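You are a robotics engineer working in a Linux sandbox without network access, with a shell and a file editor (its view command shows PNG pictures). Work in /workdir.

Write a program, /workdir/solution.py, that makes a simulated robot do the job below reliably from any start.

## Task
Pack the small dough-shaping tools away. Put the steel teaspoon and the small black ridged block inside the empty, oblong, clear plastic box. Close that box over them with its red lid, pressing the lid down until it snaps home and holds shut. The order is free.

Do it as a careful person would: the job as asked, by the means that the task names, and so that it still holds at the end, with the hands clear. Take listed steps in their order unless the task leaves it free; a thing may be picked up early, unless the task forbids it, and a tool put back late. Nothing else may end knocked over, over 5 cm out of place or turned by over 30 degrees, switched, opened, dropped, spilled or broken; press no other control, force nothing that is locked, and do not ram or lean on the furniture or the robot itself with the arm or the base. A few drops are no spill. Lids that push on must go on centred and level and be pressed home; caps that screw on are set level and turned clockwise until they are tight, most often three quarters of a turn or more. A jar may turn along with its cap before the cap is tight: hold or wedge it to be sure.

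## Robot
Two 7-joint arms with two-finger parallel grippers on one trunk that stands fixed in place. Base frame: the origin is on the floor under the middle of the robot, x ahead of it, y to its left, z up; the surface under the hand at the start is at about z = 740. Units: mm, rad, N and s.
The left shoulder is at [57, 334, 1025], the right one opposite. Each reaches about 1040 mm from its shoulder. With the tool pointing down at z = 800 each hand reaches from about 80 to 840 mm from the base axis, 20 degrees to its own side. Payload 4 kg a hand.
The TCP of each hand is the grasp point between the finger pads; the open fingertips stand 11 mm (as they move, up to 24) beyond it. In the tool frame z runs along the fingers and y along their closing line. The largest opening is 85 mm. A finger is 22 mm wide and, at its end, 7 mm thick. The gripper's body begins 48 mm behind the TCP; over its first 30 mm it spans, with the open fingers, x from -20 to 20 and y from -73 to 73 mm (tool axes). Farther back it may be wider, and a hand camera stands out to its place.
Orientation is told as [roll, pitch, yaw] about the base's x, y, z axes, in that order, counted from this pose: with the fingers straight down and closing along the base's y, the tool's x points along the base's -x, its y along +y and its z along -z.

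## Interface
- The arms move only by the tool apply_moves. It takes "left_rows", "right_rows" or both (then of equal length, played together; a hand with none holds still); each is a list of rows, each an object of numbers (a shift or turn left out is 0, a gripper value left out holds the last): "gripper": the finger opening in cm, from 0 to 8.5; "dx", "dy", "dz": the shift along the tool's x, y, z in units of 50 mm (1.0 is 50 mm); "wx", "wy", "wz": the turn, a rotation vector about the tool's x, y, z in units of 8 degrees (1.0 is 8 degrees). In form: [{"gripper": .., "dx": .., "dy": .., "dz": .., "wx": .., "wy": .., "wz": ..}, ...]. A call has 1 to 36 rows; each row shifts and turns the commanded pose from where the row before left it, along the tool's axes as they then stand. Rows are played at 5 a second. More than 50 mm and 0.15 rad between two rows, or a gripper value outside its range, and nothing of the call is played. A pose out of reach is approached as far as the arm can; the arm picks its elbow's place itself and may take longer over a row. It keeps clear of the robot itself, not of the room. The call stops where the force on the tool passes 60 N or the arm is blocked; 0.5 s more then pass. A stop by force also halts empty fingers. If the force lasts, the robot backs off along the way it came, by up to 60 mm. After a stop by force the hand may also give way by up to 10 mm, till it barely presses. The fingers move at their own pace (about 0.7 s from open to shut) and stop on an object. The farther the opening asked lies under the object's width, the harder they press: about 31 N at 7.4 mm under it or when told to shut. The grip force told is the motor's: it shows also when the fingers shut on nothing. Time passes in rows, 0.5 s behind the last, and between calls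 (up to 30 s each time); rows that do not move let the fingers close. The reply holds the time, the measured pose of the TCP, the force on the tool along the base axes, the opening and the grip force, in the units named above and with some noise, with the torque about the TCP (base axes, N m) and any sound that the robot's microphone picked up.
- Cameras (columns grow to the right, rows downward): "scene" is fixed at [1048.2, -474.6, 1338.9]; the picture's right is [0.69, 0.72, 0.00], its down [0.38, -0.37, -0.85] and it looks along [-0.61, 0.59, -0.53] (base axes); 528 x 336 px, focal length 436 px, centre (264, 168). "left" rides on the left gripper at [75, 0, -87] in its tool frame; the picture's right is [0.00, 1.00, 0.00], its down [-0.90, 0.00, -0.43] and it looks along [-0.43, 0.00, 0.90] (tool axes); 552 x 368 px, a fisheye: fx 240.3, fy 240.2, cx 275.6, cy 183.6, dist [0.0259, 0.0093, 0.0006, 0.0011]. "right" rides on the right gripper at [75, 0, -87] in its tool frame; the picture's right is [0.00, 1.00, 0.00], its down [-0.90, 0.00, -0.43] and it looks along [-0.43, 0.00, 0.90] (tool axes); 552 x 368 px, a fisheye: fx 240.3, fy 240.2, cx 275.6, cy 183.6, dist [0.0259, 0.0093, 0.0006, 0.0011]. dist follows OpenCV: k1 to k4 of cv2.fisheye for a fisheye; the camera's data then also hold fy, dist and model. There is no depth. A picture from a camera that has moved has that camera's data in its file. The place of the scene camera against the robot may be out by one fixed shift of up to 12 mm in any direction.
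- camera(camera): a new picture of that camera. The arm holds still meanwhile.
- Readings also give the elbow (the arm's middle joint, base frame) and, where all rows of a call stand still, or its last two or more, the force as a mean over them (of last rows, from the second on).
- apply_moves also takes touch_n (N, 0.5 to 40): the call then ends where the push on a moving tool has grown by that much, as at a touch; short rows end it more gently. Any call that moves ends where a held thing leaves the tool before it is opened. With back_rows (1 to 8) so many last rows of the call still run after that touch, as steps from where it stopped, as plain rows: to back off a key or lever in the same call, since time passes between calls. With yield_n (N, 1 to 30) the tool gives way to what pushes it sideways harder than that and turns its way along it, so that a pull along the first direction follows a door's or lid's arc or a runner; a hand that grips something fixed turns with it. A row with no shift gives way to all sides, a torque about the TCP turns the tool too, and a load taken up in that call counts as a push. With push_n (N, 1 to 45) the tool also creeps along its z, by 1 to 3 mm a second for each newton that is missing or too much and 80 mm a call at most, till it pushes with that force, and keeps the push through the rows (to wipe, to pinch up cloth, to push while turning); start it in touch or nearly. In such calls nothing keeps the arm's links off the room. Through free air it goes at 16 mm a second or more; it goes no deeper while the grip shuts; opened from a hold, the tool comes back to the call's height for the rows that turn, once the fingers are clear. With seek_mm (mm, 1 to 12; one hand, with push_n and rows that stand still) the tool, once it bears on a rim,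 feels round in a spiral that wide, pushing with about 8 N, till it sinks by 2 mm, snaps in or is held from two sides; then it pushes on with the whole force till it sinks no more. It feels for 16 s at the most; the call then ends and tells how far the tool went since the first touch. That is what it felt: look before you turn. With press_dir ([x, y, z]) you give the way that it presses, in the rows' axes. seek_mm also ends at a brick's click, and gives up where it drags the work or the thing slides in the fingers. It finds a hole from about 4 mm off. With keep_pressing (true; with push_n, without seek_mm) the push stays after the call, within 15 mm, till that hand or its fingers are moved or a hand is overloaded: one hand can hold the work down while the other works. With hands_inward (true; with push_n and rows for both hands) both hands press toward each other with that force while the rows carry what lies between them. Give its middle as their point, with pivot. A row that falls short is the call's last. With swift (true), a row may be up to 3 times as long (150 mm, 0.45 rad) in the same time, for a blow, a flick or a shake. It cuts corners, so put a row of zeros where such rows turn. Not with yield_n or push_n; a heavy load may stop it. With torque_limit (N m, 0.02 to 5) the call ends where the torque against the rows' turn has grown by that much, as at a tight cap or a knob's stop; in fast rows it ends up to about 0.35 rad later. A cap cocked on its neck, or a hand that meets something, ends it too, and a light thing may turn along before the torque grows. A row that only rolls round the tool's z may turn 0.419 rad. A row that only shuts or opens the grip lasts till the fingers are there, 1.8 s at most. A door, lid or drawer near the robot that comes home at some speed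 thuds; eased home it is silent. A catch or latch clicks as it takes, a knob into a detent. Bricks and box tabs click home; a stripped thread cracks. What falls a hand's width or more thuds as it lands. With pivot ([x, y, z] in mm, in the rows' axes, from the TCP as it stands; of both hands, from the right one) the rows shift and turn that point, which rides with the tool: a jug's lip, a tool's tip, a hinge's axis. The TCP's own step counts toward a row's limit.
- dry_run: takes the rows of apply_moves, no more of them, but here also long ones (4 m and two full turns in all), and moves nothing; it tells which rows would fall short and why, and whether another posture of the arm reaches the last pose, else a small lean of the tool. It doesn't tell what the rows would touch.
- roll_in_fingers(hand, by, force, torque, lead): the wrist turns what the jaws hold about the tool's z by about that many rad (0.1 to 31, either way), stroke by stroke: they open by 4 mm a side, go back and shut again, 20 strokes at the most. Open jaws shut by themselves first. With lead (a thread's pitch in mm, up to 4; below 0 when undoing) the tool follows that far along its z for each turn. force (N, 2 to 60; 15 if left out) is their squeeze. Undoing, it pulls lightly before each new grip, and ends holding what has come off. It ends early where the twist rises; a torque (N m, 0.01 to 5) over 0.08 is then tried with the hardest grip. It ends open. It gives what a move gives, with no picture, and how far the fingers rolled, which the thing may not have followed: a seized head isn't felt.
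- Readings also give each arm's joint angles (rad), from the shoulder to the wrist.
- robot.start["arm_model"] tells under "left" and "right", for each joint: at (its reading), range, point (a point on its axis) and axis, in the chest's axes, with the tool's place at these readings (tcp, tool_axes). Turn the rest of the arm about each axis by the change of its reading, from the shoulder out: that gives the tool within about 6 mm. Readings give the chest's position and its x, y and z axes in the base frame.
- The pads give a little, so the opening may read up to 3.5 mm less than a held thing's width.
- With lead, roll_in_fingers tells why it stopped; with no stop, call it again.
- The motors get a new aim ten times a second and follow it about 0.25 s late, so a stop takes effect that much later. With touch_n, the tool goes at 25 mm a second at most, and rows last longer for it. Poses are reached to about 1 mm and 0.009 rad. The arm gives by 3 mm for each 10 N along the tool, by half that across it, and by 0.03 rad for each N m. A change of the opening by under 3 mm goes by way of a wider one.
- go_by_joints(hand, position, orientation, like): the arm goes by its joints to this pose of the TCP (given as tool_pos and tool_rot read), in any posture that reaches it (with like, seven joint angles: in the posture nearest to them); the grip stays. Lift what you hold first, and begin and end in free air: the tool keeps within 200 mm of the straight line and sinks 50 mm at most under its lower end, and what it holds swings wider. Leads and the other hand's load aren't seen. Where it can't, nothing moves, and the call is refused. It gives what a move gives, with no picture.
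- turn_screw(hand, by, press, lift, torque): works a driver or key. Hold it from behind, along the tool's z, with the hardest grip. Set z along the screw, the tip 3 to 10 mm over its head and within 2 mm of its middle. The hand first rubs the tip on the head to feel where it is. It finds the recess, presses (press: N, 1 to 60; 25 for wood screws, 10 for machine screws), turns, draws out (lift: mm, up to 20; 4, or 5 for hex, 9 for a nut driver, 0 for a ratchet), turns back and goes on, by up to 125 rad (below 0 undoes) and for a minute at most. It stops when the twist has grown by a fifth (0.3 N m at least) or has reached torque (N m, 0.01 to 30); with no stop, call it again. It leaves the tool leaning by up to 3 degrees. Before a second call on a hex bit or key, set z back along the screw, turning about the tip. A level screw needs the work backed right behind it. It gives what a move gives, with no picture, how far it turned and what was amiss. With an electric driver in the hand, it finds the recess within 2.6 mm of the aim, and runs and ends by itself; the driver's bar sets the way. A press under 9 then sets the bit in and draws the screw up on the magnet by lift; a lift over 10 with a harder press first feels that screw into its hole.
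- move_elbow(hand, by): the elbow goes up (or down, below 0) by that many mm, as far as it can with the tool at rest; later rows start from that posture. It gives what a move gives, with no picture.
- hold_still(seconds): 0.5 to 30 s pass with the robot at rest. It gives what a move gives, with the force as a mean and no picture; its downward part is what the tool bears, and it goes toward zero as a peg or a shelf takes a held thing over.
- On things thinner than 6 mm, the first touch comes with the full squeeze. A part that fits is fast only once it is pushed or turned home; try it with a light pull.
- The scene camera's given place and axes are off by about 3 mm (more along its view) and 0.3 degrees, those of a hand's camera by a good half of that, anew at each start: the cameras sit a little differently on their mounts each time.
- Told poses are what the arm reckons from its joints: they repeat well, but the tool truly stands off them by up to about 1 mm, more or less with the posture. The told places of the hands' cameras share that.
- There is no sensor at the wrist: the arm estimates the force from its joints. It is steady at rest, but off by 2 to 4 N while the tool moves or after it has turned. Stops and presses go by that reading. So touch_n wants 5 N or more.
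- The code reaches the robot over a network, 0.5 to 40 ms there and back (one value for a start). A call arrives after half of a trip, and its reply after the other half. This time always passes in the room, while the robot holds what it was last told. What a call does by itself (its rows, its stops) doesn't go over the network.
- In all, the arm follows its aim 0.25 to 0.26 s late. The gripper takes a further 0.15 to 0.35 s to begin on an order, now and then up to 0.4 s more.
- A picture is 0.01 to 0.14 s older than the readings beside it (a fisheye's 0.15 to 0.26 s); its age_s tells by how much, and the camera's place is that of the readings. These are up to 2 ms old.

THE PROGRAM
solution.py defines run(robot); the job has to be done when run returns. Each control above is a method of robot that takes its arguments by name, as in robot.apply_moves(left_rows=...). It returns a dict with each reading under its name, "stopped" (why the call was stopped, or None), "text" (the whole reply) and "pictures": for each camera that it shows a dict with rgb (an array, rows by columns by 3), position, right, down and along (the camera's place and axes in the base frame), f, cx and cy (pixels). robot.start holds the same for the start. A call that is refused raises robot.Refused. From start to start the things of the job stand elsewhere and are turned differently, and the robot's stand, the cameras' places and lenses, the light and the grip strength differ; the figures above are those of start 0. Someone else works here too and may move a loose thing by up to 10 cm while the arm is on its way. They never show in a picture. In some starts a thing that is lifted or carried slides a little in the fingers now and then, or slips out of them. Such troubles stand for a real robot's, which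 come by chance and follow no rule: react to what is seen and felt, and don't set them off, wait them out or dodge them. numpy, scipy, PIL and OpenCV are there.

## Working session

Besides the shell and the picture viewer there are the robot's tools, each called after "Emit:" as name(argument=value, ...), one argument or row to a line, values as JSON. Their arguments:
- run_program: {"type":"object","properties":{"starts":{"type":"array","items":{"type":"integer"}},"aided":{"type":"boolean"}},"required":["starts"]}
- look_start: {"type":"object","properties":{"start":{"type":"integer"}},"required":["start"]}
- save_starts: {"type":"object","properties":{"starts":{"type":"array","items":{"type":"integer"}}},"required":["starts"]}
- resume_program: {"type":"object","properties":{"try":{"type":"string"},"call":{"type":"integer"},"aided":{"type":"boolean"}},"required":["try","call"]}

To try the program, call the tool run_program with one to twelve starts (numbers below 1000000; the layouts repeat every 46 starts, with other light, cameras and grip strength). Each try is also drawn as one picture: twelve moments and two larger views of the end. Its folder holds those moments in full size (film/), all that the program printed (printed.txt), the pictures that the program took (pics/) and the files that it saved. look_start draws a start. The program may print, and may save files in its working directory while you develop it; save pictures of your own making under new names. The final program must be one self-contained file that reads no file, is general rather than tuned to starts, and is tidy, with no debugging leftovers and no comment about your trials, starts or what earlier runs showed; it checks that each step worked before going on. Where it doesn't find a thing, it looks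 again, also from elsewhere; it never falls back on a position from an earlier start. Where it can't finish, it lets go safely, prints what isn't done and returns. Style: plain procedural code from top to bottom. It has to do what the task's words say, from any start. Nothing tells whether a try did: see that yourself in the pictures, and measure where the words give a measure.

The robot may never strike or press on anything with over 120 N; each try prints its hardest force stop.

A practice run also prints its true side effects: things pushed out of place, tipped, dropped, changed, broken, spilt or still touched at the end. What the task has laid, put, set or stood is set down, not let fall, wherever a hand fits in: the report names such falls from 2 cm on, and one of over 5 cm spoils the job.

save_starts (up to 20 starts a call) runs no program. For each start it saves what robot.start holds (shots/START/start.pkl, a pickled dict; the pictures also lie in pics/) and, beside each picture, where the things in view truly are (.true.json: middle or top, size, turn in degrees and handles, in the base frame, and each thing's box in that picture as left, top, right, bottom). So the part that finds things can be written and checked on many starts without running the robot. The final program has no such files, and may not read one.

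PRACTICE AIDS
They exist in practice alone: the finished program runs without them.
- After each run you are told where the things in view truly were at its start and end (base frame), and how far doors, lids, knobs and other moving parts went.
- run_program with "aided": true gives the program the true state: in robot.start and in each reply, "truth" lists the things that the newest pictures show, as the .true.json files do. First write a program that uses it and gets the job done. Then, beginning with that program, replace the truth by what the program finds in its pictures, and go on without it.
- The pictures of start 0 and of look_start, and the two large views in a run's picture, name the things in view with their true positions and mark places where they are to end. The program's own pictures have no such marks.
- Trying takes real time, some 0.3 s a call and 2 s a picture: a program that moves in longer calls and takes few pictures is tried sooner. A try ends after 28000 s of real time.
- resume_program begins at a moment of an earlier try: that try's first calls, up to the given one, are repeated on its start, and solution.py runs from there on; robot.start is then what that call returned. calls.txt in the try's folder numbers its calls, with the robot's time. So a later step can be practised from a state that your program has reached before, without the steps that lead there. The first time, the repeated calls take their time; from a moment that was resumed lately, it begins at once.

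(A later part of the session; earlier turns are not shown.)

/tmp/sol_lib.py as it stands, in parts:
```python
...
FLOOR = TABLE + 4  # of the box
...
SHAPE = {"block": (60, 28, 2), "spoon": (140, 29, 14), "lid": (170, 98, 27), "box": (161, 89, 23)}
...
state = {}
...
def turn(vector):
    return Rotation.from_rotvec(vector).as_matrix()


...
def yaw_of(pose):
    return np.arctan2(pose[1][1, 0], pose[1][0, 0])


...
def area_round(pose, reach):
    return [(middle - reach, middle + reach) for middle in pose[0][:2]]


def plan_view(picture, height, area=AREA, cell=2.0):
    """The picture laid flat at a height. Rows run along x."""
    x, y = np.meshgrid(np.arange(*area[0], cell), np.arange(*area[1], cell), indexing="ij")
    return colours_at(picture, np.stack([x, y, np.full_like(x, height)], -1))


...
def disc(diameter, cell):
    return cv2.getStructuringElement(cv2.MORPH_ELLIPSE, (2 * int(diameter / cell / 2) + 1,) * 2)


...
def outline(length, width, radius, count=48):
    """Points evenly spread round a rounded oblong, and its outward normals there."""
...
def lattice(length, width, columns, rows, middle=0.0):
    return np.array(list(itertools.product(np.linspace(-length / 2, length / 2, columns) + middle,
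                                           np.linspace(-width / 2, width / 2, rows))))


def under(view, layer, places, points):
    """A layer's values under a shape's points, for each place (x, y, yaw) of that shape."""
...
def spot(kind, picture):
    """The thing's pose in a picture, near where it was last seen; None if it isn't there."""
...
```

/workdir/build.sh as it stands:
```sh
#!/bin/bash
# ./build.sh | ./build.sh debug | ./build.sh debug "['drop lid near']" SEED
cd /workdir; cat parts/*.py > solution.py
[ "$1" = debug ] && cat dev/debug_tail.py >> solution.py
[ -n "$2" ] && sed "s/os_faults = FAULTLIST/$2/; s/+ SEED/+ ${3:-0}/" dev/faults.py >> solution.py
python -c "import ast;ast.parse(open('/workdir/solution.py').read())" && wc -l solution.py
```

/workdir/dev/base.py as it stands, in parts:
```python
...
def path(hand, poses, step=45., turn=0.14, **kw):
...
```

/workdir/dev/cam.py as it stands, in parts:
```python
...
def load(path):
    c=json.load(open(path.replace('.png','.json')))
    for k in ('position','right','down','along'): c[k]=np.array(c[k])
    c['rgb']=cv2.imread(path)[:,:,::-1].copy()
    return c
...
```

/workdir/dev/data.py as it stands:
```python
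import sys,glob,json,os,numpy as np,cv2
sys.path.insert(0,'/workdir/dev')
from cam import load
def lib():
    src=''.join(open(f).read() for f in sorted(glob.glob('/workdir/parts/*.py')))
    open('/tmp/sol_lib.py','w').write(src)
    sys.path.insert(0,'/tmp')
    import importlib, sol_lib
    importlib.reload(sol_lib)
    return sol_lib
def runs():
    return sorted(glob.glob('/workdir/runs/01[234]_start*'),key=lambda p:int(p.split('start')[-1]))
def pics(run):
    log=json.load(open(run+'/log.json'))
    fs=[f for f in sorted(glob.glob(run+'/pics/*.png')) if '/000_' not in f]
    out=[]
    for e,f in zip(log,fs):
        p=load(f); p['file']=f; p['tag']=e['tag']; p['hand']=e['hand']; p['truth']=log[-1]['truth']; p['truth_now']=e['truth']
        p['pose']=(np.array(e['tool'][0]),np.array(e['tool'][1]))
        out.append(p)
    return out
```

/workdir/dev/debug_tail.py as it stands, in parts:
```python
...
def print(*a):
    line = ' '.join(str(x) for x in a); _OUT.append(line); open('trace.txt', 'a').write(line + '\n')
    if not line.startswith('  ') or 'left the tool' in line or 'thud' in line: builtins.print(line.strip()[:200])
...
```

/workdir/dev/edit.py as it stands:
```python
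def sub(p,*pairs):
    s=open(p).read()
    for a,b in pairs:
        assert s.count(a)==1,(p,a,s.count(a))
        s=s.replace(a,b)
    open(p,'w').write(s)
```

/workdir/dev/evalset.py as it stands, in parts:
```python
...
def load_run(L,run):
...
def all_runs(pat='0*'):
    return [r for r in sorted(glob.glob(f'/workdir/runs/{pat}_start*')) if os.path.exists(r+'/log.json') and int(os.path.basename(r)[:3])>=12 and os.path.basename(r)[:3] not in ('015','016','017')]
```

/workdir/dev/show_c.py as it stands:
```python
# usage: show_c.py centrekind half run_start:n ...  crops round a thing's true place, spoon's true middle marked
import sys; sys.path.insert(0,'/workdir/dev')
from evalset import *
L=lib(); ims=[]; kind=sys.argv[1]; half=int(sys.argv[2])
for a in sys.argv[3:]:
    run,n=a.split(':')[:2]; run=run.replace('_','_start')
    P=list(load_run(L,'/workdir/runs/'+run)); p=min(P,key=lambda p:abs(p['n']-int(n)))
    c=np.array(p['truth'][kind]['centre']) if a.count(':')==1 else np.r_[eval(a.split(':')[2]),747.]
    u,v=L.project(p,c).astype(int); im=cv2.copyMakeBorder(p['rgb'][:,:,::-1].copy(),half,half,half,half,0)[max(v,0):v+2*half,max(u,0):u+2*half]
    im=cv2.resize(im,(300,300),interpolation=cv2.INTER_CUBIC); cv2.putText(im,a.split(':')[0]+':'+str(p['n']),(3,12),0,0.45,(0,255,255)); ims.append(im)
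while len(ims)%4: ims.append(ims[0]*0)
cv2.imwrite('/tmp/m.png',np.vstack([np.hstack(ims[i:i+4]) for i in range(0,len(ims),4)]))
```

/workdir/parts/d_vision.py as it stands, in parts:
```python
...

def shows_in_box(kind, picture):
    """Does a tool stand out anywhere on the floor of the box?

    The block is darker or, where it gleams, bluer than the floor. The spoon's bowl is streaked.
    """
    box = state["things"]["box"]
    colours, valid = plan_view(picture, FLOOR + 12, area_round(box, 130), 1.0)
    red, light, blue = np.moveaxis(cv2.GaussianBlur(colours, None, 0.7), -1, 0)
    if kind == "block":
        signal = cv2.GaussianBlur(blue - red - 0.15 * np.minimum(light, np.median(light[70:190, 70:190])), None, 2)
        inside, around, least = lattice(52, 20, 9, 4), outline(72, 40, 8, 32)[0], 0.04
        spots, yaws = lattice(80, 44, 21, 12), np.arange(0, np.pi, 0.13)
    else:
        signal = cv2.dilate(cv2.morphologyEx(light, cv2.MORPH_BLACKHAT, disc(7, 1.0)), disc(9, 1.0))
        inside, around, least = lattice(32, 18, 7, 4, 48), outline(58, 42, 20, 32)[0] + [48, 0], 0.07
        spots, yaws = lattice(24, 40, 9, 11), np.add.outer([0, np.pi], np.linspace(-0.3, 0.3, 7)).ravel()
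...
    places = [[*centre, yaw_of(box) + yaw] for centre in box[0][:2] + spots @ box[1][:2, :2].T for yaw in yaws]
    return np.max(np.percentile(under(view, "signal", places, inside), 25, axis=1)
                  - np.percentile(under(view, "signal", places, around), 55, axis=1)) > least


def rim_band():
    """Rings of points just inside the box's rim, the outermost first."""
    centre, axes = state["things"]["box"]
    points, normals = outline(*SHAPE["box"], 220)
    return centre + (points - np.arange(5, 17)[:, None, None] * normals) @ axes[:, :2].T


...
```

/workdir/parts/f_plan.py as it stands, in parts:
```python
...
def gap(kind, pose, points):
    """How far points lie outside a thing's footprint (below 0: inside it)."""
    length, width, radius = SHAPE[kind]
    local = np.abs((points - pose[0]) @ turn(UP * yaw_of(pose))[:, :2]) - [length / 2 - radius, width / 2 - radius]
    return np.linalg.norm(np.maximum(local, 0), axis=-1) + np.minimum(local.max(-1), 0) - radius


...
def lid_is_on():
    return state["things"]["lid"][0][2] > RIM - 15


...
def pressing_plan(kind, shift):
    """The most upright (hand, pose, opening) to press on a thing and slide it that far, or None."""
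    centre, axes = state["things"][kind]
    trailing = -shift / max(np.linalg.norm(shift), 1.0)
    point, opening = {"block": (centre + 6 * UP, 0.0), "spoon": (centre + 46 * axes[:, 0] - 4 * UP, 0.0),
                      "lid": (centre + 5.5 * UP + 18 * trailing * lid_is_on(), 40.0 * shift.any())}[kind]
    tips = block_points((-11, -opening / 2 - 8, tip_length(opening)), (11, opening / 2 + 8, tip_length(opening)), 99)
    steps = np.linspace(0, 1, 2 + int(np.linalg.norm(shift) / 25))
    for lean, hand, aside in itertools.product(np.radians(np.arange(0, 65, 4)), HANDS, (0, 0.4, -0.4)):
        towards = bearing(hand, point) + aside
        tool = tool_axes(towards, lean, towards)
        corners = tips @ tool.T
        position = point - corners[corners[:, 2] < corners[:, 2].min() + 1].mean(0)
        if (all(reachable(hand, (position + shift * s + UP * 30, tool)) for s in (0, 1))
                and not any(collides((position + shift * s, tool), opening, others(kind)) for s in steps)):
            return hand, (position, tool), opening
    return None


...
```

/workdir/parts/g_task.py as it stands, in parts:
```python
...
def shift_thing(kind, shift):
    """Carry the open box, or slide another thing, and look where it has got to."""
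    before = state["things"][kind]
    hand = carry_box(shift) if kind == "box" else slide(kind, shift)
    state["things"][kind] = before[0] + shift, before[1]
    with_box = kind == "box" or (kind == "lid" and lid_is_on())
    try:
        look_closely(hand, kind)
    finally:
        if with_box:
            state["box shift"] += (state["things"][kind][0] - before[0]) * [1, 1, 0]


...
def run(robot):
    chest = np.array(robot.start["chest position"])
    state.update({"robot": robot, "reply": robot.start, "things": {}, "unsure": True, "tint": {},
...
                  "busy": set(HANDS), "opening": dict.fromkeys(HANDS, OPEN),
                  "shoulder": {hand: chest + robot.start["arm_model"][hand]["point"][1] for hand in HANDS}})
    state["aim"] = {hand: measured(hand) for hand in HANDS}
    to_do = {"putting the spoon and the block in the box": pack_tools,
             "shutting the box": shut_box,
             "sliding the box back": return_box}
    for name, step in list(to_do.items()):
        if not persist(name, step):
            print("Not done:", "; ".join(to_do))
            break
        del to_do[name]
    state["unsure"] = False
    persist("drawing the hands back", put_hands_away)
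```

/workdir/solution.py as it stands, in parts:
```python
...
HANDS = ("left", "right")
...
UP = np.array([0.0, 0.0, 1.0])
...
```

```bash
cd /workdir && grep -A32 FAULT runs/043_start75/trace.txt | cut -c1-130; python dev/show_c.py box 110 043_75:106 043_75:108 043_75:110 043_75:112; echo; grep -v "spot lid\|spot box\|survey\|MEASURE\|in hand\|edge\|TOUCH\|touch" runs/043_start96/trace.txt | cut -c1-130 | head -90
```

```text
FAULT #87 drop block rim at gap -44
While putting the spoon and the block in the box: the left hand stopped short: the held thing left the tool (injected)
  #91 released [array([668.9,  -7.1, 840. ])]
  #94 spot lid at [ 731.7 -270.5  753. ] yaw -90 err [ 1.7 -0.5] -0.1 truez 753.0 tilt 3
  #96 spot box at [671.4  -5.3 801. ] yaw 2 err [1.4 0.7] -0.2 truez 770.0 tilt 0
  #98 spot block None (true [660.0, 2.0, 759.0])
  #100 spot block None (true [660.0, 2.0, 759.0])
  #102 spot block None (true [660.0, 2.0, 759.0])
  #104 spot box at [671.2  -4.7 801. ] yaw 2 err [1.2 1.3] -0.1 truez 770.0 tilt 0
  #104 spot block None (true [660.0, 2.0, 759.0])
  #104 in box block False
  #104 rim breaks 0.07 at 121
  #106 spot box at [668.6  -4.4 801. ] yaw 2 err [-1.4  1.6] -0.2 truez 770.0 tilt 0
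  #106 spot block None (true [660.0, 2.0, 759.0])
  #106 in box block False
  #106 rim breaks 0.08 at 13
  #108 spot box at [672.2  -7.4 801. ] yaw 2 err [ 2.2 -1.4] 0.1 truez 770.0 tilt 0
  #108 spot block None (true [660.0, 2.0, 759.0])
  #108 in box block False
  #108 rim breaks 0.06 at 123
  #110 spot box at [670.9  -4.9 801. ] yaw 2 err [0.9 1.1] 0.0 truez 770.0 tilt 0
  #110 spot block None (true [660.0, 2.0, 759.0])
  #110 in box block False
  #110 rim breaks 0.07 at 151
While putting the spoon and the block in the box: can't find the block
  #153 spot lid at [ 731.8 -270.1  753. ] yaw -90 err [ 1.8 -0.1] -0.1 truez 753.0 tilt 3
  #155 spot box at [671.2  -4.8 801. ] yaw 2 err [1.2 1.2] -0.1 truez 770.0 tilt 0
  #157 spot block None (true [660.0, 2.0, 759.0])
  #159 spot block None (true [660.0, 2.0, 759.0])
  #161 spot block None (true [660.0, 2.0, 759.0])
  #163 spot box at [671.2  -5.1 801. ] yaw 2 err [1.2 0.9] -0.1 truez 770.0 tilt 0
  #163 spot block None (true [660.0, 2.0, 759.0])
  #163 in box block False

  #14 plan block ('left', 0.35, 1, 1)
  #16 spot block at [878.7 313.4 747. ] yaw 104 err [-2.3  2.4] -0.9 truez 746.0 tilt 0
  #21 grip left block 60.0
      #23 t=51.5 left stop=row 7 (left hand): the held thing left the tool [] F=[0.4, 0.2, 2.7] w=0.0
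While putting the spoon and the block in the box: the left hand stopped short: stopped in row 7 (left hand): the held thing left t
  #24 released [array([804.8, 241.7, 844.4])]
  #33 spot block at [881.7 331.8 747. ] yaw 62 err [ 2.7 12.8] 0.2 truez 754.0 tilt 90
  #35 spot spoon at [766.3 469.7 747. ] yaw 58 err [-0.7  4.7] 2.2 truez 747.0 tilt 0
  #35 plan spoon ('left', 0.17, 0, 1)
  #37 spot spoon at [764.8 466.2 747. ] yaw 56 err [-2.2  1.2] 0.4 truez 747.0 tilt 0
  #42 grip left spoon 6.5
FAULT #43 drop spoon rim at gap -3
      #44 t=82.8 left stop=row 2 (left hand): the held thing left the tool [] F=[-0.9, 1.6, 0.6] w=0.0
While putting the spoon and the block in the box: the left hand stopped short: the held thing left the tool (injected)
  #47 released [array([761.6, 464.5, 831.4])]
  #57 spot block at [875.4 322.3 747. ] yaw 63 err [-3.6  3.3] 0.6 truez 754.0 tilt 90
  #59 spot spoon at [752.9 446.7 747. ] yaw 53 err [-2.1  1.7] -1.3 truez 747.0 tilt 18
  #59 plan block ('left', 0.35, 1, 1)
  #61 spot block at [879.1 325.3 747. ] yaw 62 err [0.1 6.3] 0.4 truez 754.0 tilt 90
  #61 plan spoon ('left', 0.0, 0, 1)
  #63 spot spoon at [751.2 446.5 747. ] yaw 53 err [-3.8  1.5] -1.1 truez 747.0 tilt 18
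  #68 grip left spoon 6.5
  #75 released [array([731.6, 127.2, 778.5])]
  #79 spot spoon None (true [733.0, 126.0, 751.0])
  #79 in box spoon True
  #79 rim breaks 0.05 at 10
  #79 rearrange ['block'] ('block', array([-135.,    0.,    0.]))
  #81 spot block at [875.6 322.1 747. ] yaw 62 err [-3.4  3.1] 0.3 truez 754.0 tilt 90
  #81 rearrange ['block'] ('block', array([-135.,    0.,    0.]))
  #91 spot block None (true [877.0, 317.0, 754.0])
  #93 spot block at [888.5 323.9 747. ] yaw 61 err [11.5  6.9] -0.7 truez 754.0 tilt 90
  #93 shifted block [-135.    0.    0.] box shift [0. 0. 0.]
  #93 rearrange ['block'] ('block', array([-150.,    0.,    0.]))
  #95 spot block at [875.6 320.7 747. ] yaw 62 err [-1.4  3.7] -0.4 truez 754.0 tilt 90
  #95 rearrange ['block'] ('block', array([-135.,    0.,    0.]))
  #105 spot block None (true [878.0, 315.0, 754.0])
  #107 spot block at [887.4 321.2 747. ] yaw 61 err [9.4 6.2] -0.6 truez 754.0 tilt 90
  #107 shifted block [-135.    0.    0.] box shift [0. 0. 0.]
  #107 rearrange ['block'] ('block', array([-150.,    0.,    0.]))
  #109 spot block at [875.1 317.7 747. ] yaw 61 err [-2.9  2.7] -1.3 truez 754.0 tilt 90
  #109 rearrange ['block'] ('block', array([-135.,    0.,    0.]))
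  #119 spot block None (true [878.0, 313.0, 754.0])
  #121 spot block at [886.7 318.3 747. ] yaw 61 err [8.7 5.3] -0.6 truez 754.0 tilt 90
  #121 shifted block [-135.    0.    0.] box shift [0. 0. 0.]
  #121 rearrange ['block'] ('block', array([-150.,    0.,    0.]))
  #123 spot block at [874.8 314.5 747. ] yaw 62 err [-3.2  1.5] -0.3 truez 754.0 tilt 90
  #123 rearrange ['block'] ('block', array([-135.,    0.,    0.]))
  #133 spot block None (true [879.0, 311.0, 754.0])
  #135 spot block at [889.4 318.6 747. ] yaw 61 err [10.4  7.6] -2.1 truez 754.0 tilt 90
  #135 shifted block [-135.    0.    0.] box shift [0. 0. 0.]
  #135 rearrange ['block'] ('block', array([-150.,    0.,    0.]))
  #137 spot block at [875.5 313.1 747. ] yaw 62 err [-3.5  2.1] -0.7 truez 754.0 tilt 90
  #137 rearrange ['block'] ('block', array([-135.,    0.,    0.]))
  #147 spot block None (true [879.0, 309.0, 754.0])
  #149 spot block at [888.6 315.7 747. ] yaw 61 err [9.6 6.7] -1.7 truez 754.0 tilt 90
  #149 shifted block [-135.    0.    0.] box shift [0. 0. 0.]
  #149 rearrange ['block'] ('block', array([-150.,    0.,    0.]))
  #151 spot block at [876.3 310.8 747. ] yaw 62 err [-2.7  1.8] -1.4 truez 754.0 tilt 90
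  #151 rearrange ['block'] ('block', array([-135.,    0.,    0.]))
  #161 spot block None (true [881.0, 307.0, 754.0])
  #163 spot block at [890.8 314.2 747. ] yaw 61 err [9.8 7.2] -1.0 truez 754.0 tilt 90
  #163 shifted block [-135.    0.    0.] box shift [0. 0. 0.]
  #163 rearrange ['block'] ('block', array([-150.,    0.,    0.]))
  #165 spot block at [878.  311.3 747. ] yaw 63 err [-3.   4.3] 1.5 truez 754.0 tilt 90
  #165 rearrange ['block'] ('block', array([-135.,    0.,    0.]))
  #175 spot block None (true [882.0, 303.0, 754.0])
  #177 spot block at [892.1 310.1 747. ] yaw 61 err [10.1  7.1] -1.5 truez 754.0 tilt 90
  #177 shifted block [-135.    0.    0.] box shift [0. 0. 0.]
  #177 rearrange ['block'] ('block', array([-150.,    0.,    0.]))
  #179 spot block at [880.7 306.4 747. ] yaw 64 err [-1.3  3.4] 0.9 truez 754.0 tilt 90
  #179 rearrange ['block'] ('block', array([-135.,    0.,    0.]))
  #189 spot block None (true [871.0, 305.0, 746.0])
  #191 spot block at [873.3 307.2 747. ] yaw 58 err [2.3 2.2] -5.1 truez 746.0 tilt 180
  #191 shifted block [-135.    0.    0.] box shift [0. 0. 0.]
  #191 rearrange ['block'] ('block', array([-135.,    0.,    0.]))
  #193 spot block at [870.1 308.7 747. ] yaw 67 err [-0.9  3.7] 4.4 truez 746.0 tilt 180
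  #193 rearrange ['block'] ('block', array([-135.,    0.,    0.]))
  #203 spot block None (true [874.0, 306.0, 746.0])
  #205 spot block at [855.1 306.8 747. ] yaw 67 err [-18.9   0.8] 4.1 truez 746.0 tilt 180
  #205 shifted block [-135.    0.    0.] box shift [0. 0. 0.]
  #205 plan block ('left', 0.35, 1, 1)
  #207 spot block at [854.3 308.5 747. ] yaw 63 err [-19.7   2.5] -0.1 truez 746.0 tilt 180
  #212 grip left block 0.0
While putting the spoon and the block in the box: the block is not in the grip, which reads 0.0 mm
  #213 released [array([849.2, 309.8, 766.5])]
  #223 spot block at [839.5 390.3 747. ] yaw 60 err [-2.5  5.3] -3.3 truez 746.0 tilt 180
  #223 plan block ('left', 0.35, 1, 1)
  #225 spot block at [841.3 388.6 747. ] yaw 62 err [-0.7  3.6] -1.1 truez 746.0 tilt 180
  #230 grip left block 60.0
  #237 released [array([733.3, 128.6, 779.5])]
```

View /tmp/m.png

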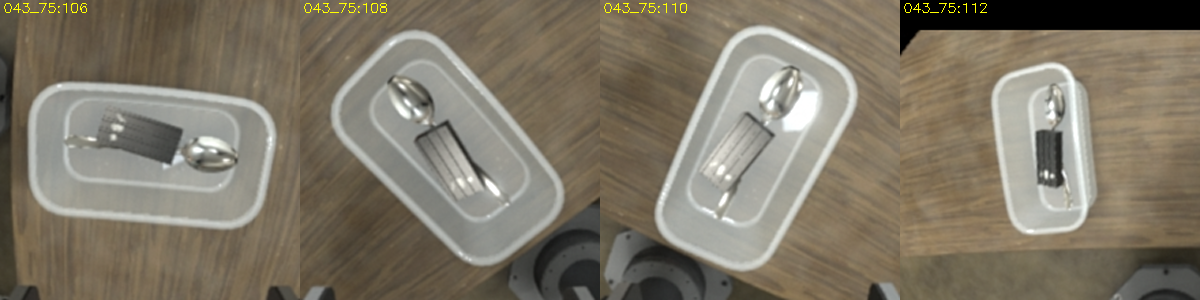

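```bash
cd /workdir
cat > dev/c_inbox.py <<'EOF'
import sys,time; sys.path.insert(0,'/workdir/dev')
from evalset import *
from multiprocessing import Pool
import pickle
cv2.setNumThreads(1)
L=lib()
def job(r):
    out=[]; last=None
    for p in load_run(L,r):
        T=p['truth']
        if p['held'] or not p['things'] or len(T)<4 or T['lid']['centre'][2]>760 or 'box' not in p['things']: continue
        c=np.r_[T['box']['centre'][:2],801.]
        off=c-p['position']; d=np.linalg.norm(off)
        R=p['pose'][1]; s=R.T@off/d
        if abs(d-210)>25 or np.linalg.norm(s-np.array([-.2,0,1])/1.02)>0.15: continue
        L.state['things']={'box':(c,L.turn(L.UP*np.radians(T['box']['yaw'])))}
        b=L.spot('box',p)
        if b is None or np.linalg.norm(b[0]-c)>10: continue
        ins={k:bool(L.gap('box',b,np.array(T[k]['centre']))<-10 and 748<T[k]['centre'][2]<772) for k in L.TOOLS}
        if T['spoon']['centre'][2]>=772: continue
        q={k:p[k] for k in ('rgb','position','right','down','along','f','fy','cx','cy','dist','clear','wood','mat')}
        key=(tuple(p['pose'][0].round(-1)),tuple(ins.values()))
        if any(o['key']==key for o in out): continue
        out.append(dict(id=p['run'][:3]+'_'+p['run'][9:],n=p['n'],p=q,box=b,ins=ins,key=key,tilt={k:T[k]['tilt'] for k in L.TOOLS}))
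    return out
if __name__=='__main__':
    with Pool(2) as P: R=sum(P.map(job,all_runs(*sys.argv[1:]),1),[])
    pickle.dump(R,open('/tmp/inbox.pkl','wb')); print(len(R))
EOF
time python dev/c_inbox.py '0[234]*'
```

```text
445
real	2m22.811s
user	4m33.553s
sys	0m3.351s
```

```bash
cd /workdir && cat > dev/t_inbox.py <<'EOF'
import sys; sys.path.insert(0,'/workdir/dev')
from evalset import *
import pickle
from multiprocessing import Pool
cv2.setNumThreads(1)
L=lib(); R=pickle.load(open('/tmp/inbox.pkl','rb'))
def job(r):
    box=r['box']; p=r['p']
    colours,valid=L.plan_view(p,L.FLOOR+12,L.area_round(box,130),1.0)
    red,light,blue=np.moveaxis(cv2.GaussianBlur(colours,None,0.7),-1,0)
    def best(signal,inside,around,spots,yaws,q=25,q2=55):
        view=dict(signal=(signal*valid).astype(np.float32),corner=box[0][:2]-130,cell=1.0)
        places=[[*c,L.yaw_of(box)+y] for c in box[0][:2]+spots@box[1][:2,:2].T for y in yaws]
        a=np.percentile(L.under(view,'signal',places,inside),q,axis=1)
        if around is not None: a=a-np.percentile(L.under(view,'signal',places,around),q2,axis=1)
        return float(a.max())
    spots,yaws=L.lattice(80,44,21,12),np.arange(0,np.pi,0.13)
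    ins,aro=L.lattice(52,20,9,4),L.outline(72,40,8,32)[0]
    o={}
    o['old']=best(cv2.GaussianBlur(blue-red-0.15*np.minimum(light,np.median(light[70:190,70:190])),None,2),ins,aro,spots,yaws)
    o['dark']=best(cv2.GaussianBlur(-light,None,1.5),ins,aro,spots,yaws)
    o['dark2']=best(cv2.GaussianBlur(-light,None,1.5),ins,aro,spots,yaws,40,60)
    bh=cv2.dilate(cv2.morphologyEx(light,cv2.MORPH_BLACKHAT,L.disc(7,1.0)),L.disc(9,1.0))
    o['spoon']=best(bh,L.lattice(32,18,7,4,48),L.outline(58,42,20,32)[0]+[48,0],L.lattice(24,40,9,11),np.add.outer([0,np.pi],np.linspace(-.3,.3,7)).ravel())
    # step edges: light ridges opened away first
    op=cv2.morphologyEx(light,cv2.MORPH_OPEN,L.disc(6,1.0))
    g=cv2.morphologyEx(op,cv2.MORPH_GRADIENT,L.disc(6,1.0))
    o['edge']=best(g,L.outline(60,28,2,40)[0],None,spots,yaws,25)
    o['edge10']=best(g,L.outline(60,28,2,40)[0],None,spots,yaws,12)
    o['edgeS']=best(g,L.outline(60,28,2,40)[0],L.outline(80,48,8,32)[0],spots,yaws,20,40)
    return o
if __name__=='__main__':
    with Pool(2) as P: O=P.map(job,R,8)
    pickle.dump([(r['id'],r['n'],r['ins'],r['tilt'],o) for r,o in zip(R,O)],open('/tmp/inbox_o.pkl','wb'))
    for f in O[0]:
        k='spoon' if f=='spoon' else 'block'
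        pos=sorted((o[f],r['id'],r['n']) for r,o in zip(R,O) if r['ins'][k]); neg=sorted(((o[f],r['id'],r['n']) for r,o in zip(R,O) if not r['ins'][k]),reverse=True)
        s=lambda v:' '.join(f'{a:.3f}({b}:{c})' for a,b,c in v[:8])
        print(f,len(pos),len(neg),'\n  pos',s(pos),'\n  neg',s(neg))
EOF
time python dev/t_inbox.py
```

```text
old 340 105 
  pos 0.010(043_75:108) 0.011(043_75:225) 0.012(043_75:283) 0.021(028_55:145) 0.028(043_102:123) 0.029(043_75:337) 0.029(043_71:84) 0.030(027_20:53) 
  neg 0.041(043_71:37) 0.039(043_71:17) 0.035(023_3:101) 0.034(030_62:84) 0.033(028_49:139) 0.031(022_3:47) 0.031(028_52:32) 0.028(027_27:44)
dark 340 105 
  pos 0.046(027_26:87) 0.047(043_72:50) 0.049(026_11:37) 0.054(026_13:50) 0.057(022_12:32) 0.058(027_26:32) 0.060(023_2:34) 0.060(043_103:32) 
  neg 0.164(023_25:16) 0.163(043_71:37) 0.161(043_71:17) 0.131(022_25:16) 0.110(026_16:45) 0.107(043_96:79) 0.100(030_68:52) 0.077(028_49:139)
dark2 340 105 
  pos 0.051(026_11:37) 0.051(027_26:87) 0.055(023_2:34) 0.060(026_13:46) 0.063(022_12:32) 0.065(026_13:50) 0.067(030_58:95) 0.069(030_58:165) 
  neg 0.119(022_25:16) 0.117(023_25:16) 0.112(043_71:17) 0.111(043_71:37) 0.104(023_3:88) 0.097(043_74:75) 0.094(030_61:32) 0.092(026_16:45)
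spoon 317 128 
  pos 0.124(026_17:64) 0.126(043_94:131) 0.127(028_67:97) 0.136(043_94:96) 0.136(036_99:107) 0.136(027_19:82) 0.143(026_15:122) 0.144(022_3:91) 
  neg 0.033(028_50:32) 0.019(030_59:107) 0.018(023_2:34) 0.013(023_3:44) 0.012(030_60:40) 0.012(026_10:16) 0.010(043_102:61) 0.008(026_9:17)
edge 340 105 
  pos 0.122(043_72:50) 0.124(030_61:94) 0.129(027_26:32) 0.143(043_75:221) 0.144(026_13:66) 0.148(022_12:32) 0.151(043_75:337) 0.153(030_59:121) 
  neg 0.169(023_3:88) 0.159(026_6:86) 0.155(028_52:61) 0.147(022_3:45) 0.145(027_27:44) 0.145(023_3:101) 0.139(043_73:44) 0.132(043_73:71)
edge10 340 105 
  pos 0.084(026_5:33) 0.085(026_11:37) 0.092(027_26:32) 0.092(043_72:50) 0.093(028_53:32) 0.097(031_99:32) 0.098(030_61:94) 0.098(026_7:53) 
  neg 0.111(023_3:88) 0.104(023_3:101) 0.101(022_3:45) 0.098(028_52:61) 0.091(043_75:52) 0.088(028_49:139) 0.072(027_27:44) 0.069(043_73:71)
edgeS 340 105 
  pos 0.083(026_5:33) 0.086(043_72:50) 0.095(027_26:32) 0.099(043_75:96) 0.101(035_97:48) 0.101(030_59:121) 0.101(043_75:337) 0.105(030_61:94) 
  neg 0.122(023_3:88) 0.100(026_6:86) 0.097(022_3:45) 0.094(043_75:52) 0.087(028_52:61) 0.070(023_3:101) 0.069(027_27:44) 0.064(043_73:44)
real	0m59.956s
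user	1m56.114s
sys	0m1.273s
```

```bash
cd /workdir && cat > /tmp/x.py <<'EOF'
import pickle,numpy as np
D=pickle.load(open('/tmp/inbox_o.pkl','rb'))
pos=[d for d in D if d[2]['block']]; neg=[d for d in D if not d[2]['block']]
for d in sorted(pos,key=lambda d:d[4]['old'])[:22]: print(d[0],d[1],d[3],{k:round(v,3) for k,v in d[4].items() if k!='spoon'})
for name,f in (('max',lambda o:max(o['old']/0.04,o['dark2']/0.12)),('sum',lambda o:o['old']/0.04+o['dark2']/0.12),('sum3',lambda o:o['old']/0.04+o['dark2']/0.12+o['edge10']/0.1),('de',lambda o:o['dark2']/0.12+o['edge10']/0.1),('oe',lambda o:o['old']/0.04+o['edge10']/0.1)):
    print(name,np.round(sorted(f(d[4]) for d in pos)[:10],2),np.round(sorted((f(d[4]) for d in neg),reverse=True)[:10],2))
EOF
python /tmp/x.py
```

```text
043_75 108 {'block': 17, 'spoon': 13} {'old': 0.01, 'dark': 0.087, 'dark2': 0.147, 'edge': 0.185, 'edge10': 0.15, 'edgeS': 0.139}
043_75 225 {'block': 17, 'spoon': 13} {'old': 0.011, 'dark': 0.076, 'dark2': 0.136, 'edge': 0.194, 'edge10': 0.144, 'edgeS': 0.128}
043_75 283 {'block': 17, 'spoon': 13} {'old': 0.012, 'dark': 0.091, 'dark2': 0.149, 'edge': 0.199, 'edge10': 0.145, 'edgeS': 0.145}
028_55 145 {'block': 23, 'spoon': 11} {'old': 0.021, 'dark': 0.365, 'dark2': 0.43, 'edge': 0.385, 'edge10': 0.313, 'edgeS': 0.337}
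043_102 123 {'block': 0, 'spoon': 11} {'old': 0.028, 'dark': 0.131, 'dark2': 0.252, 'edge': 0.22, 'edge10': 0.169, 'edgeS': 0.162}
043_75 337 {'block': 17, 'spoon': 13} {'old': 0.029, 'dark': 0.093, 'dark2': 0.109, 'edge': 0.151, 'edge10': 0.111, 'edgeS': 0.101}
043_71 84 {'block': 0, 'spoon': 3} {'old': 0.029, 'dark': 0.129, 'dark2': 0.199, 'edge': 0.18, 'edge10': 0.114, 'edgeS': 0.119}
027_20 53 {'block': 0, 'spoon': 7} {'old': 0.03, 'dark': 0.289, 'dark2': 0.455, 'edge': 0.382, 'edge10': 0.232, 'edgeS': 0.309}
028_52 95 {'block': 17, 'spoon': 13} {'old': 0.03, 'dark': 0.318, 'dark2': 0.396, 'edge': 0.36, 'edge10': 0.319, 'edgeS': 0.33}
036_99 91 {'block': 0, 'spoon': 7} {'old': 0.03, 'dark': 0.18, 'dark2': 0.331, 'edge': 0.312, 'edge10': 0.223, 'edgeS': 0.252}
031_116 76 {'block': 0, 'spoon': 6} {'old': 0.03, 'dark': 0.149, 'dark2': 0.213, 'edge': 0.288, 'edge10': 0.214, 'edgeS': 0.241}
030_68 112 {'block': 29, 'spoon': 18} {'old': 0.03, 'dark': 0.543, 'dark2': 0.593, 'edge': 0.641, 'edge10': 0.571, 'edgeS': 0.55}
026_10 82 {'block': 0, 'spoon': 7} {'old': 0.031, 'dark': 0.294, 'dark2': 0.405, 'edge': 0.477, 'edge10': 0.328, 'edgeS': 0.393}
043_75 285 {'block': 17, 'spoon': 13} {'old': 0.031, 'dark': 0.091, 'dark2': 0.123, 'edge': 0.166, 'edge10': 0.123, 'edgeS': 0.128}
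027_24 146 {'block': 0, 'spoon': 15} {'old': 0.031, 'dark': 0.479, 'dark2': 0.597, 'edge': 0.585, 'edge10': 0.464, 'edgeS': 0.539}
043_75 221 {'block': 17, 'spoon': 13} {'old': 0.031, 'dark': 0.094, 'dark2': 0.099, 'edge': 0.143, 'edge10': 0.112, 'edgeS': 0.105}
030_59 121 {'block': 0, 'spoon': 0} {'old': 0.031, 'dark': 0.074, 'dark2': 0.089, 'edge': 0.153, 'edge10': 0.109, 'edgeS': 0.101}
030_59 110 {'block': 0, 'spoon': 0} {'old': 0.031, 'dark': 0.069, 'dark2': 0.083, 'edge': 0.191, 'edge10': 0.16, 'edgeS': 0.15}
030_70 136 {'block': 0, 'spoon': 2} {'old': 0.032, 'dark': 0.131, 'dark2': 0.235, 'edge': 0.321, 'edge10': 0.168, 'edgeS': 0.266}
031_92 83 {'block': 0, 'spoon': 166} {'old': 0.032, 'dark': 0.191, 'dark2': 0.336, 'edge': 0.359, 'edge10': 0.226, 'edgeS': 0.313}
023_25 65 {'block': 0, 'spoon': 5} {'old': 0.033, 'dark': 0.06, 'dark2': 0.123, 'edge': 0.216, 'edge10': 0.109, 'edgeS': 0.153}
027_24 148 {'block': 0, 'spoon': 15} {'old': 0.033, 'dark': 0.157, 'dark2': 0.232, 'edge': 0.178, 'edge10': 0.149, 'edgeS': 0.137}
max [0.78 0.78 0.82 0.9  0.96 0.99 0.99 1.02 1.03 1.08] [1.03 0.99 0.97 0.97 0.87 0.87 0.85 0.81 0.81 0.79]
sum [1.4  1.47 1.48 1.51 1.52 1.54 1.59 1.6  1.62 1.79] [1.96 1.9  1.61 1.54 1.52 1.51 1.47 1.41 1.29 1.24]
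sum3 [2.61 2.72 2.73 2.84 2.84 2.85 2.93 2.98 2.98 2.99] [2.65 2.51 2.4  2.24 2.24 2.2  2.18 1.86 1.82 1.79]
de [1.27 1.52 1.61 1.71 1.75 1.76 1.77 1.8  1.81 1.83] [1.97 1.79 1.59 1.56 1.4  1.34 1.33 1.27 1.27 1.23]
oe [1.7  1.74 1.75 1.83 1.87 1.87 1.9  1.9  1.99 2.  ] [1.91 1.69 1.69 1.65 1.5  1.44 1.44 1.43 1.31 1.29]
```

```bash
cd /workdir && python - <<'EOF'
s=open('parts/d_vision.py').read()
a=s.index('def shows_in_box'); b=s.index('def rim_band')
s=s[:a]+'''def likeness_in_box(kind, picture):
    """How plainly a tool stands out anywhere on the floor of the box: over 1 where it lies there.

    The block has a sharp outline and is darker or, where it gleams, bluer than the floor. The spoon's bowl is streaked.
    """
    box = state["things"]["box"]
    colours, valid = plan_view(picture, FLOOR + 12, area_round(box, 130), 1.0)
    red, light, blue = np.moveaxis(cv2.GaussianBlur(colours, None, 0.7), -1, 0)
    if kind == "block":
        spots, yaws = lattice(80, 44, 21, 12), np.arange(0, np.pi, 0.13)
        inside, around = lattice(52, 20, 9, 4), outline(72, 40, 8, 32)[0]
    else:
        spots, yaws = lattice(24, 40, 9, 11), np.add.outer([0, np.pi], np.linspace(-0.3, 0.3, 7)).ravel()
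        inside, around = lattice(32, 18, 7, 4, 48), outline(58, 42, 20, 32)[0] + [48, 0]
    places = [[*centre, yaw_of(box) + yaw] for centre in box[0][:2] + spots @ box[1][:2, :2].T for yaw in yaws]

    def level(signal, points, percent):
        view = dict(signal=(signal * valid).astype(np.float32), corner=box[0][:2] - 130, cell=1.0)
        return np.percentile(under(view, "signal", places, points), percent, axis=1)

    def contrast(signal):
        return level(signal, inside, 25) - level(signal, around, 55)

    if kind == "spoon":
        streaks = cv2.dilate(cv2.morphologyEx(light, cv2.MORPH_BLACKHAT, disc(7, 1.0)), disc(9, 1.0))
        return contrast(streaks).max() / 0.07
    tint = cv2.GaussianBlur(blue - red - 0.15 * np.minimum(light, np.median(light[70:190, 70:190])), None, 2)
    edges = cv2.morphologyEx(cv2.morphologyEx(light, cv2.MORPH_OPEN, disc(6, 1.0)), cv2.MORPH_GRADIENT, disc(6, 1.0))
    cues = contrast(tint), contrast(-light), level(edges, outline(*SHAPE["block"], 40)[0], 12)
    return CUES(cues)


'''+s[b:]
open('parts/d_vision.py','w').write(s)
EOF
cat > dev/t_inbox.py <<'EOF'
import sys; sys.path.insert(0,'/workdir/dev')
from evalset import *
import pickle
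from multiprocessing import Pool
cv2.setNumThreads(1)
L=lib(); R=pickle.load(open('/tmp/inbox.pkl','rb'))
W=[(25,8,10),(25,4,10),(15,4,10),(25,0,10),(15,4,15),(10,4,10),(20,6,20)]
L.CUES=lambda c:[float(np.max(np.array(w)@np.array(c))) for w in W]+[float(np.max(np.array(w)@np.maximum(np.array(c),0))) for w in W]+[float(np.array(w)@np.array(c).max(1)) for w in W]
def job(r):
    L.state['things']={'box':r['box']}
    return L.likeness_in_box('block',r['p'])
if __name__=='__main__':
    with Pool(2) as P: O=np.array(P.map(job,R,8))
    m=np.array([r['ins']['block'] for r in R])
    for j in range(O.shape[1]):
        p=np.sort(O[m,j]); n=np.sort(O[~m,j])[::-1]
        print(j//len(W),W[j%len(W)],p[:6].round(2),n[:7].round(2),'ratio %.2f'%(p[1]/n[2]))
EOF
python dev/t_inbox.py
```

```text
0 (25, 8, 10) [0.23 0.3  0.32 0.4  0.59 0.67] [1.73 1.67 1.27 1.13 1.03 0.9  0.89] ratio 0.24
0 (25, 4, 10) [0.41 0.42 0.42 0.59 0.62 0.7 ] [1.21 1.11 0.8  0.76 0.74 0.71 0.71] ratio 0.53
0 (15, 4, 10) [0.25 0.36 0.37 0.41 0.43 0.49] [1.02 1.02 0.65 0.65 0.62 0.62 0.59] ratio 0.55
0 (25, 0, 10) [1.11 1.13 1.15 1.29 1.3  1.36] [1.34 1.19 1.13 1.12 1.12 1.06 1.05] ratio 1.00
0 (15, 4, 15) [0.69 0.7  0.92 0.98 1.03 1.04] [1.19 1.18 1.08 0.82 0.77 0.75 0.71] ratio 0.65
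0 (10, 4, 10) [0.26 0.27 0.28 0.32 0.34 0.44] [0.98 0.96 0.76 0.7  0.59 0.58 0.57] ratio 0.35
0 (20, 6, 20) [0.66 0.72 0.96 1.07 1.17 1.3 ] [1.67 1.64 1.36 1.12 1.09 1.05 1.  ] ratio 0.53
1 (25, 8, 10) [1.29 1.3  1.36 1.39 1.44 1.45] [1.82 1.73 1.67 1.4  1.34 1.31 1.28] ratio 0.78
1 (25, 4, 10) [1.29 1.3  1.36 1.39 1.44 1.45] [1.34 1.21 1.19 1.13 1.12 1.12 1.11] ratio 1.09
1 (15, 4, 10) [1.19 1.21 1.22 1.28 1.37 1.44] [1.2  1.11 1.07 1.04 1.04 1.02 1.02] ratio 1.13
1 (25, 0, 10) [1.29 1.3  1.36 1.39 1.44 1.45] [1.34 1.19 1.13 1.12 1.12 1.11 1.06] ratio 1.14
1 (15, 4, 15) [1.72 1.75 1.78 1.9  1.94 1.99] [1.7  1.66 1.57 1.56 1.5  1.32 1.27] ratio 1.11
1 (10, 4, 10) [1.15 1.16 1.18 1.27 1.33 1.36] [1.14 1.11 1.04 1.04 1.   0.98 0.98] ratio 1.11
1 (20, 6, 20) [2.3  2.33 2.37 2.53 2.63 2.66] [2.27 2.21 2.09 2.08 2.   1.76 1.7 ] ratio 1.11
2 (25, 8, 10) [2.19 2.36 2.38 2.42 2.6  2.62] [2.96 2.55 2.53 2.5  2.12 2.12 2.11] ratio 0.93
2 (25, 4, 10) [1.95 2.06 2.08 2.14 2.21 2.24] [2.22 2.11 2.1  1.93 1.9  1.85 1.75] ratio 0.98
2 (15, 4, 10) [1.81 1.84 1.92 1.93 1.96 1.96] [1.88 1.77 1.72 1.64 1.63 1.54 1.52] ratio 1.07
2 (25, 0, 10) [1.7  1.74 1.75 1.83 1.87 1.87] [1.91 1.69 1.69 1.65 1.5  1.44 1.44] ratio 1.03
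2 (15, 4, 15) [2.36 2.47 2.48 2.54 2.56 2.56] [2.4  2.21 2.19 2.14 2.03 1.87 1.77] ratio 1.13
2 (10, 4, 10) [1.65 1.77 1.78 1.79 1.82 1.82] [1.7  1.61 1.53 1.53 1.5  1.44 1.32] ratio 1.16
2 (20, 6, 20) [3.18 3.36 3.37 3.45 3.46 3.48] [3.25 3.02 2.96 2.89 2.75 2.64 2.38] ratio 1.14
```

```bash
cd /workdir && python - <<'EOF'
import sys; sys.path.insert(0,'dev')
from edit import sub
sub('parts/d_vision.py',
('''def likeness_in_box(kind, picture):
    """How plainly a tool stands out anywhere on the floor of the box: over 1 where it lies there.

    The block has a sharp outline and is darker or, where it gleams, bluer than the floor. The spoon's bowl is streaked.
''','''def shows_in_box(kind, picture):
    """Does a tool stand out anywhere on the floor of the box?

    The spoon's bowl is streaked. The block has a sharp outline, and is darker or bluer than the floor.
'''),
('''        return level(signal, inside, 25) - level(signal, around, 55)
''','''        return np.maximum(0, level(signal, inside, 25) - level(signal, around, 55))
'''),
('''        return contrast(streaks).max() / 0.07
''','''        return contrast(streaks).max() > 0.07
'''),
('''    cues = contrast(tint), contrast(-light), level(edges, outline(*SHAPE["block"], 40)[0], 12)
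    return CUES(cues)
''','''    sharpness = level(edges, outline(*SHAPE["block"], 40)[0], 12)
    return np.max(sharpness + 0.4 * contrast(-light) + 1.5 * contrast(tint)) > 0.11
'''))
sub('parts/f_plan.py',
('''    point, opening = {"block": (centre + 6 * UP, 0.0), "spoon": (centre + 46 * axes[:, 0] - 4 * UP, 0.0),
                      "lid": (centre + 5.5 * UP + 18 * trailing * lid_is_on(), 40.0 * shift.any())}[kind]
''','''    point, opening = {"block": (centre + 6 * UP, 0.0), "spoon": (centre + 46 * axes[:, 0] - 4 * UP, 0.0),
                      "lid": (centre + 5.5 * UP + 18 * trailing * lid_is_on(), 40.0 * shift.any())}[kind]
    if kind == "block" and state["block sticks"]:
        point, opening = centre + trailing * (np.abs(trailing @ axes) @ [30, 14, 0] + 14), 20.0
'''),
('''    """The most upright (hand, pose, opening) to press on a thing and slide it that far, or None."""''',
'''    """The most upright (hand, pose, opening) to press on a thing and slide it that far, or None.

    A block that has not followed the fingertips, as with its ridges down, is raked from behind instead.
    """'''))
sub('parts/g_task.py',
('''        if with_box:
            state["box shift"] += (state["things"][kind][0] - before[0]) * [1, 1, 0]
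''','''        moved = (state["things"][kind][0] - before[0]) * [1, 1, 0]
        state["box shift"] += with_box * moved
        state["block sticks"] |= kind == "block" and moved @ shift < 0.4 * shift @ shift
'''),
('''                  "packed": [], "held": None, "rim tries": 0, "snapped": False, "box shift": np.zeros(3),
''','''                  "packed": [], "held": None, "snapped": False, "box shift": np.zeros(3),
                  "rim tries": 0, "block sticks": False,
'''))
EOF
cat > dev/resume.sh <<'EOF'
#!/bin/bash
# dev/resume.sh "['block']" ["python line"] : debug build for resume_program, with these tools packed
cd /workdir; ./build.sh debug
cat >> solution.py <<PY

_stock0 = take_stock
def take_stock():
    if not state['things']:
        state['packed'] = list($1); state['opening'] = dict.fromkeys(HANDS); $2
    return _stock0()
PY
EOF
dev/resume.sh "['spoon']" "pass"; grep -n "#79\|#191" runs/043_start96/trace.txt | head -3
```

```text
1427 solution.py
38:  #79 spot box at [731.7 129.6 801. ] yaw 76 err [-0.3  3.6] -0.0 truez 770.0 tilt 0
39:  #79 spot spoon None (true [733.0, 126.0, 751.0])
40:  #79 in box spoon True
```

Emit:
resume_program(
  try="043_start96",
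  call=79,
  aided=true,
)

```text
start 96: the program ran to its end; ended at 359 s after 137 calls; force stops 0; side effects: none; picture: runs/044_start96/film.png
truly, at the start (base frame, mm): teaspoon middle [767.0, 465.0, 747.0], turned 56.0 degrees; food box top [729.0, 127.0, 744.0], turned -104.0 degrees; small ridged block middle [881.0, 311.0, 746.0], turned -75.0 degrees; food box middle [729.0, 127.0, 770.0], turned -104.0 degrees
truly, at the end (base frame, mm): teaspoon middle [729.0, 121.0, 751.0], turned -108.0 degrees; food box top [730.0, 121.0, 744.0], turned -104.0 degrees; food box middle [730.0, 121.0, 770.0], turned -104.0 degrees; lid middle [730.0, 121.0, 799.0], turned -104.0 degrees
While putting the spoon and the block in the box: the fingertips missed the block
While putting the spoon and the block in the box: the fingertips missed the block
END clock 359.0 calls 137 cpu 16
```

Emit:
resume_program(
  try="043_start96",
  call=191,
  aided=true,
)

```text
start 96: the program ran to its end; ended at 509 s after 118 calls; force stops 0; side effects: none; picture: runs/045_start96/film.png
truly, at the start (base frame, mm): teaspoon middle [767.0, 465.0, 747.0], turned 56.0 degrees; food box top [729.0, 127.0, 744.0], turned -104.0 degrees; small ridged block middle [881.0, 311.0, 746.0], turned -75.0 degrees; food box middle [729.0, 127.0, 770.0], turned -104.0 degrees
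truly, at the end (base frame, mm): teaspoon middle [734.0, 120.0, 751.0], turned -104.0 degrees; food box top [729.0, 121.0, 744.0], turned -105.0 degrees; food box middle [729.0, 121.0, 770.0], turned -105.0 degrees; lid middle [729.0, 121.0, 799.0], turned -104.0 degrees
#67 t=414.1 left stop=row 7 (left hand): the held thing left the tool [] F=[-1.7, -2.2, -0.1] w=0.0
While shutting the box: the left hand stopped short: stopped in row 7 (left hand): the held thing left the tool; the commanded pose is now the measured one
END clock 508.6 calls 118 cpu 14
```

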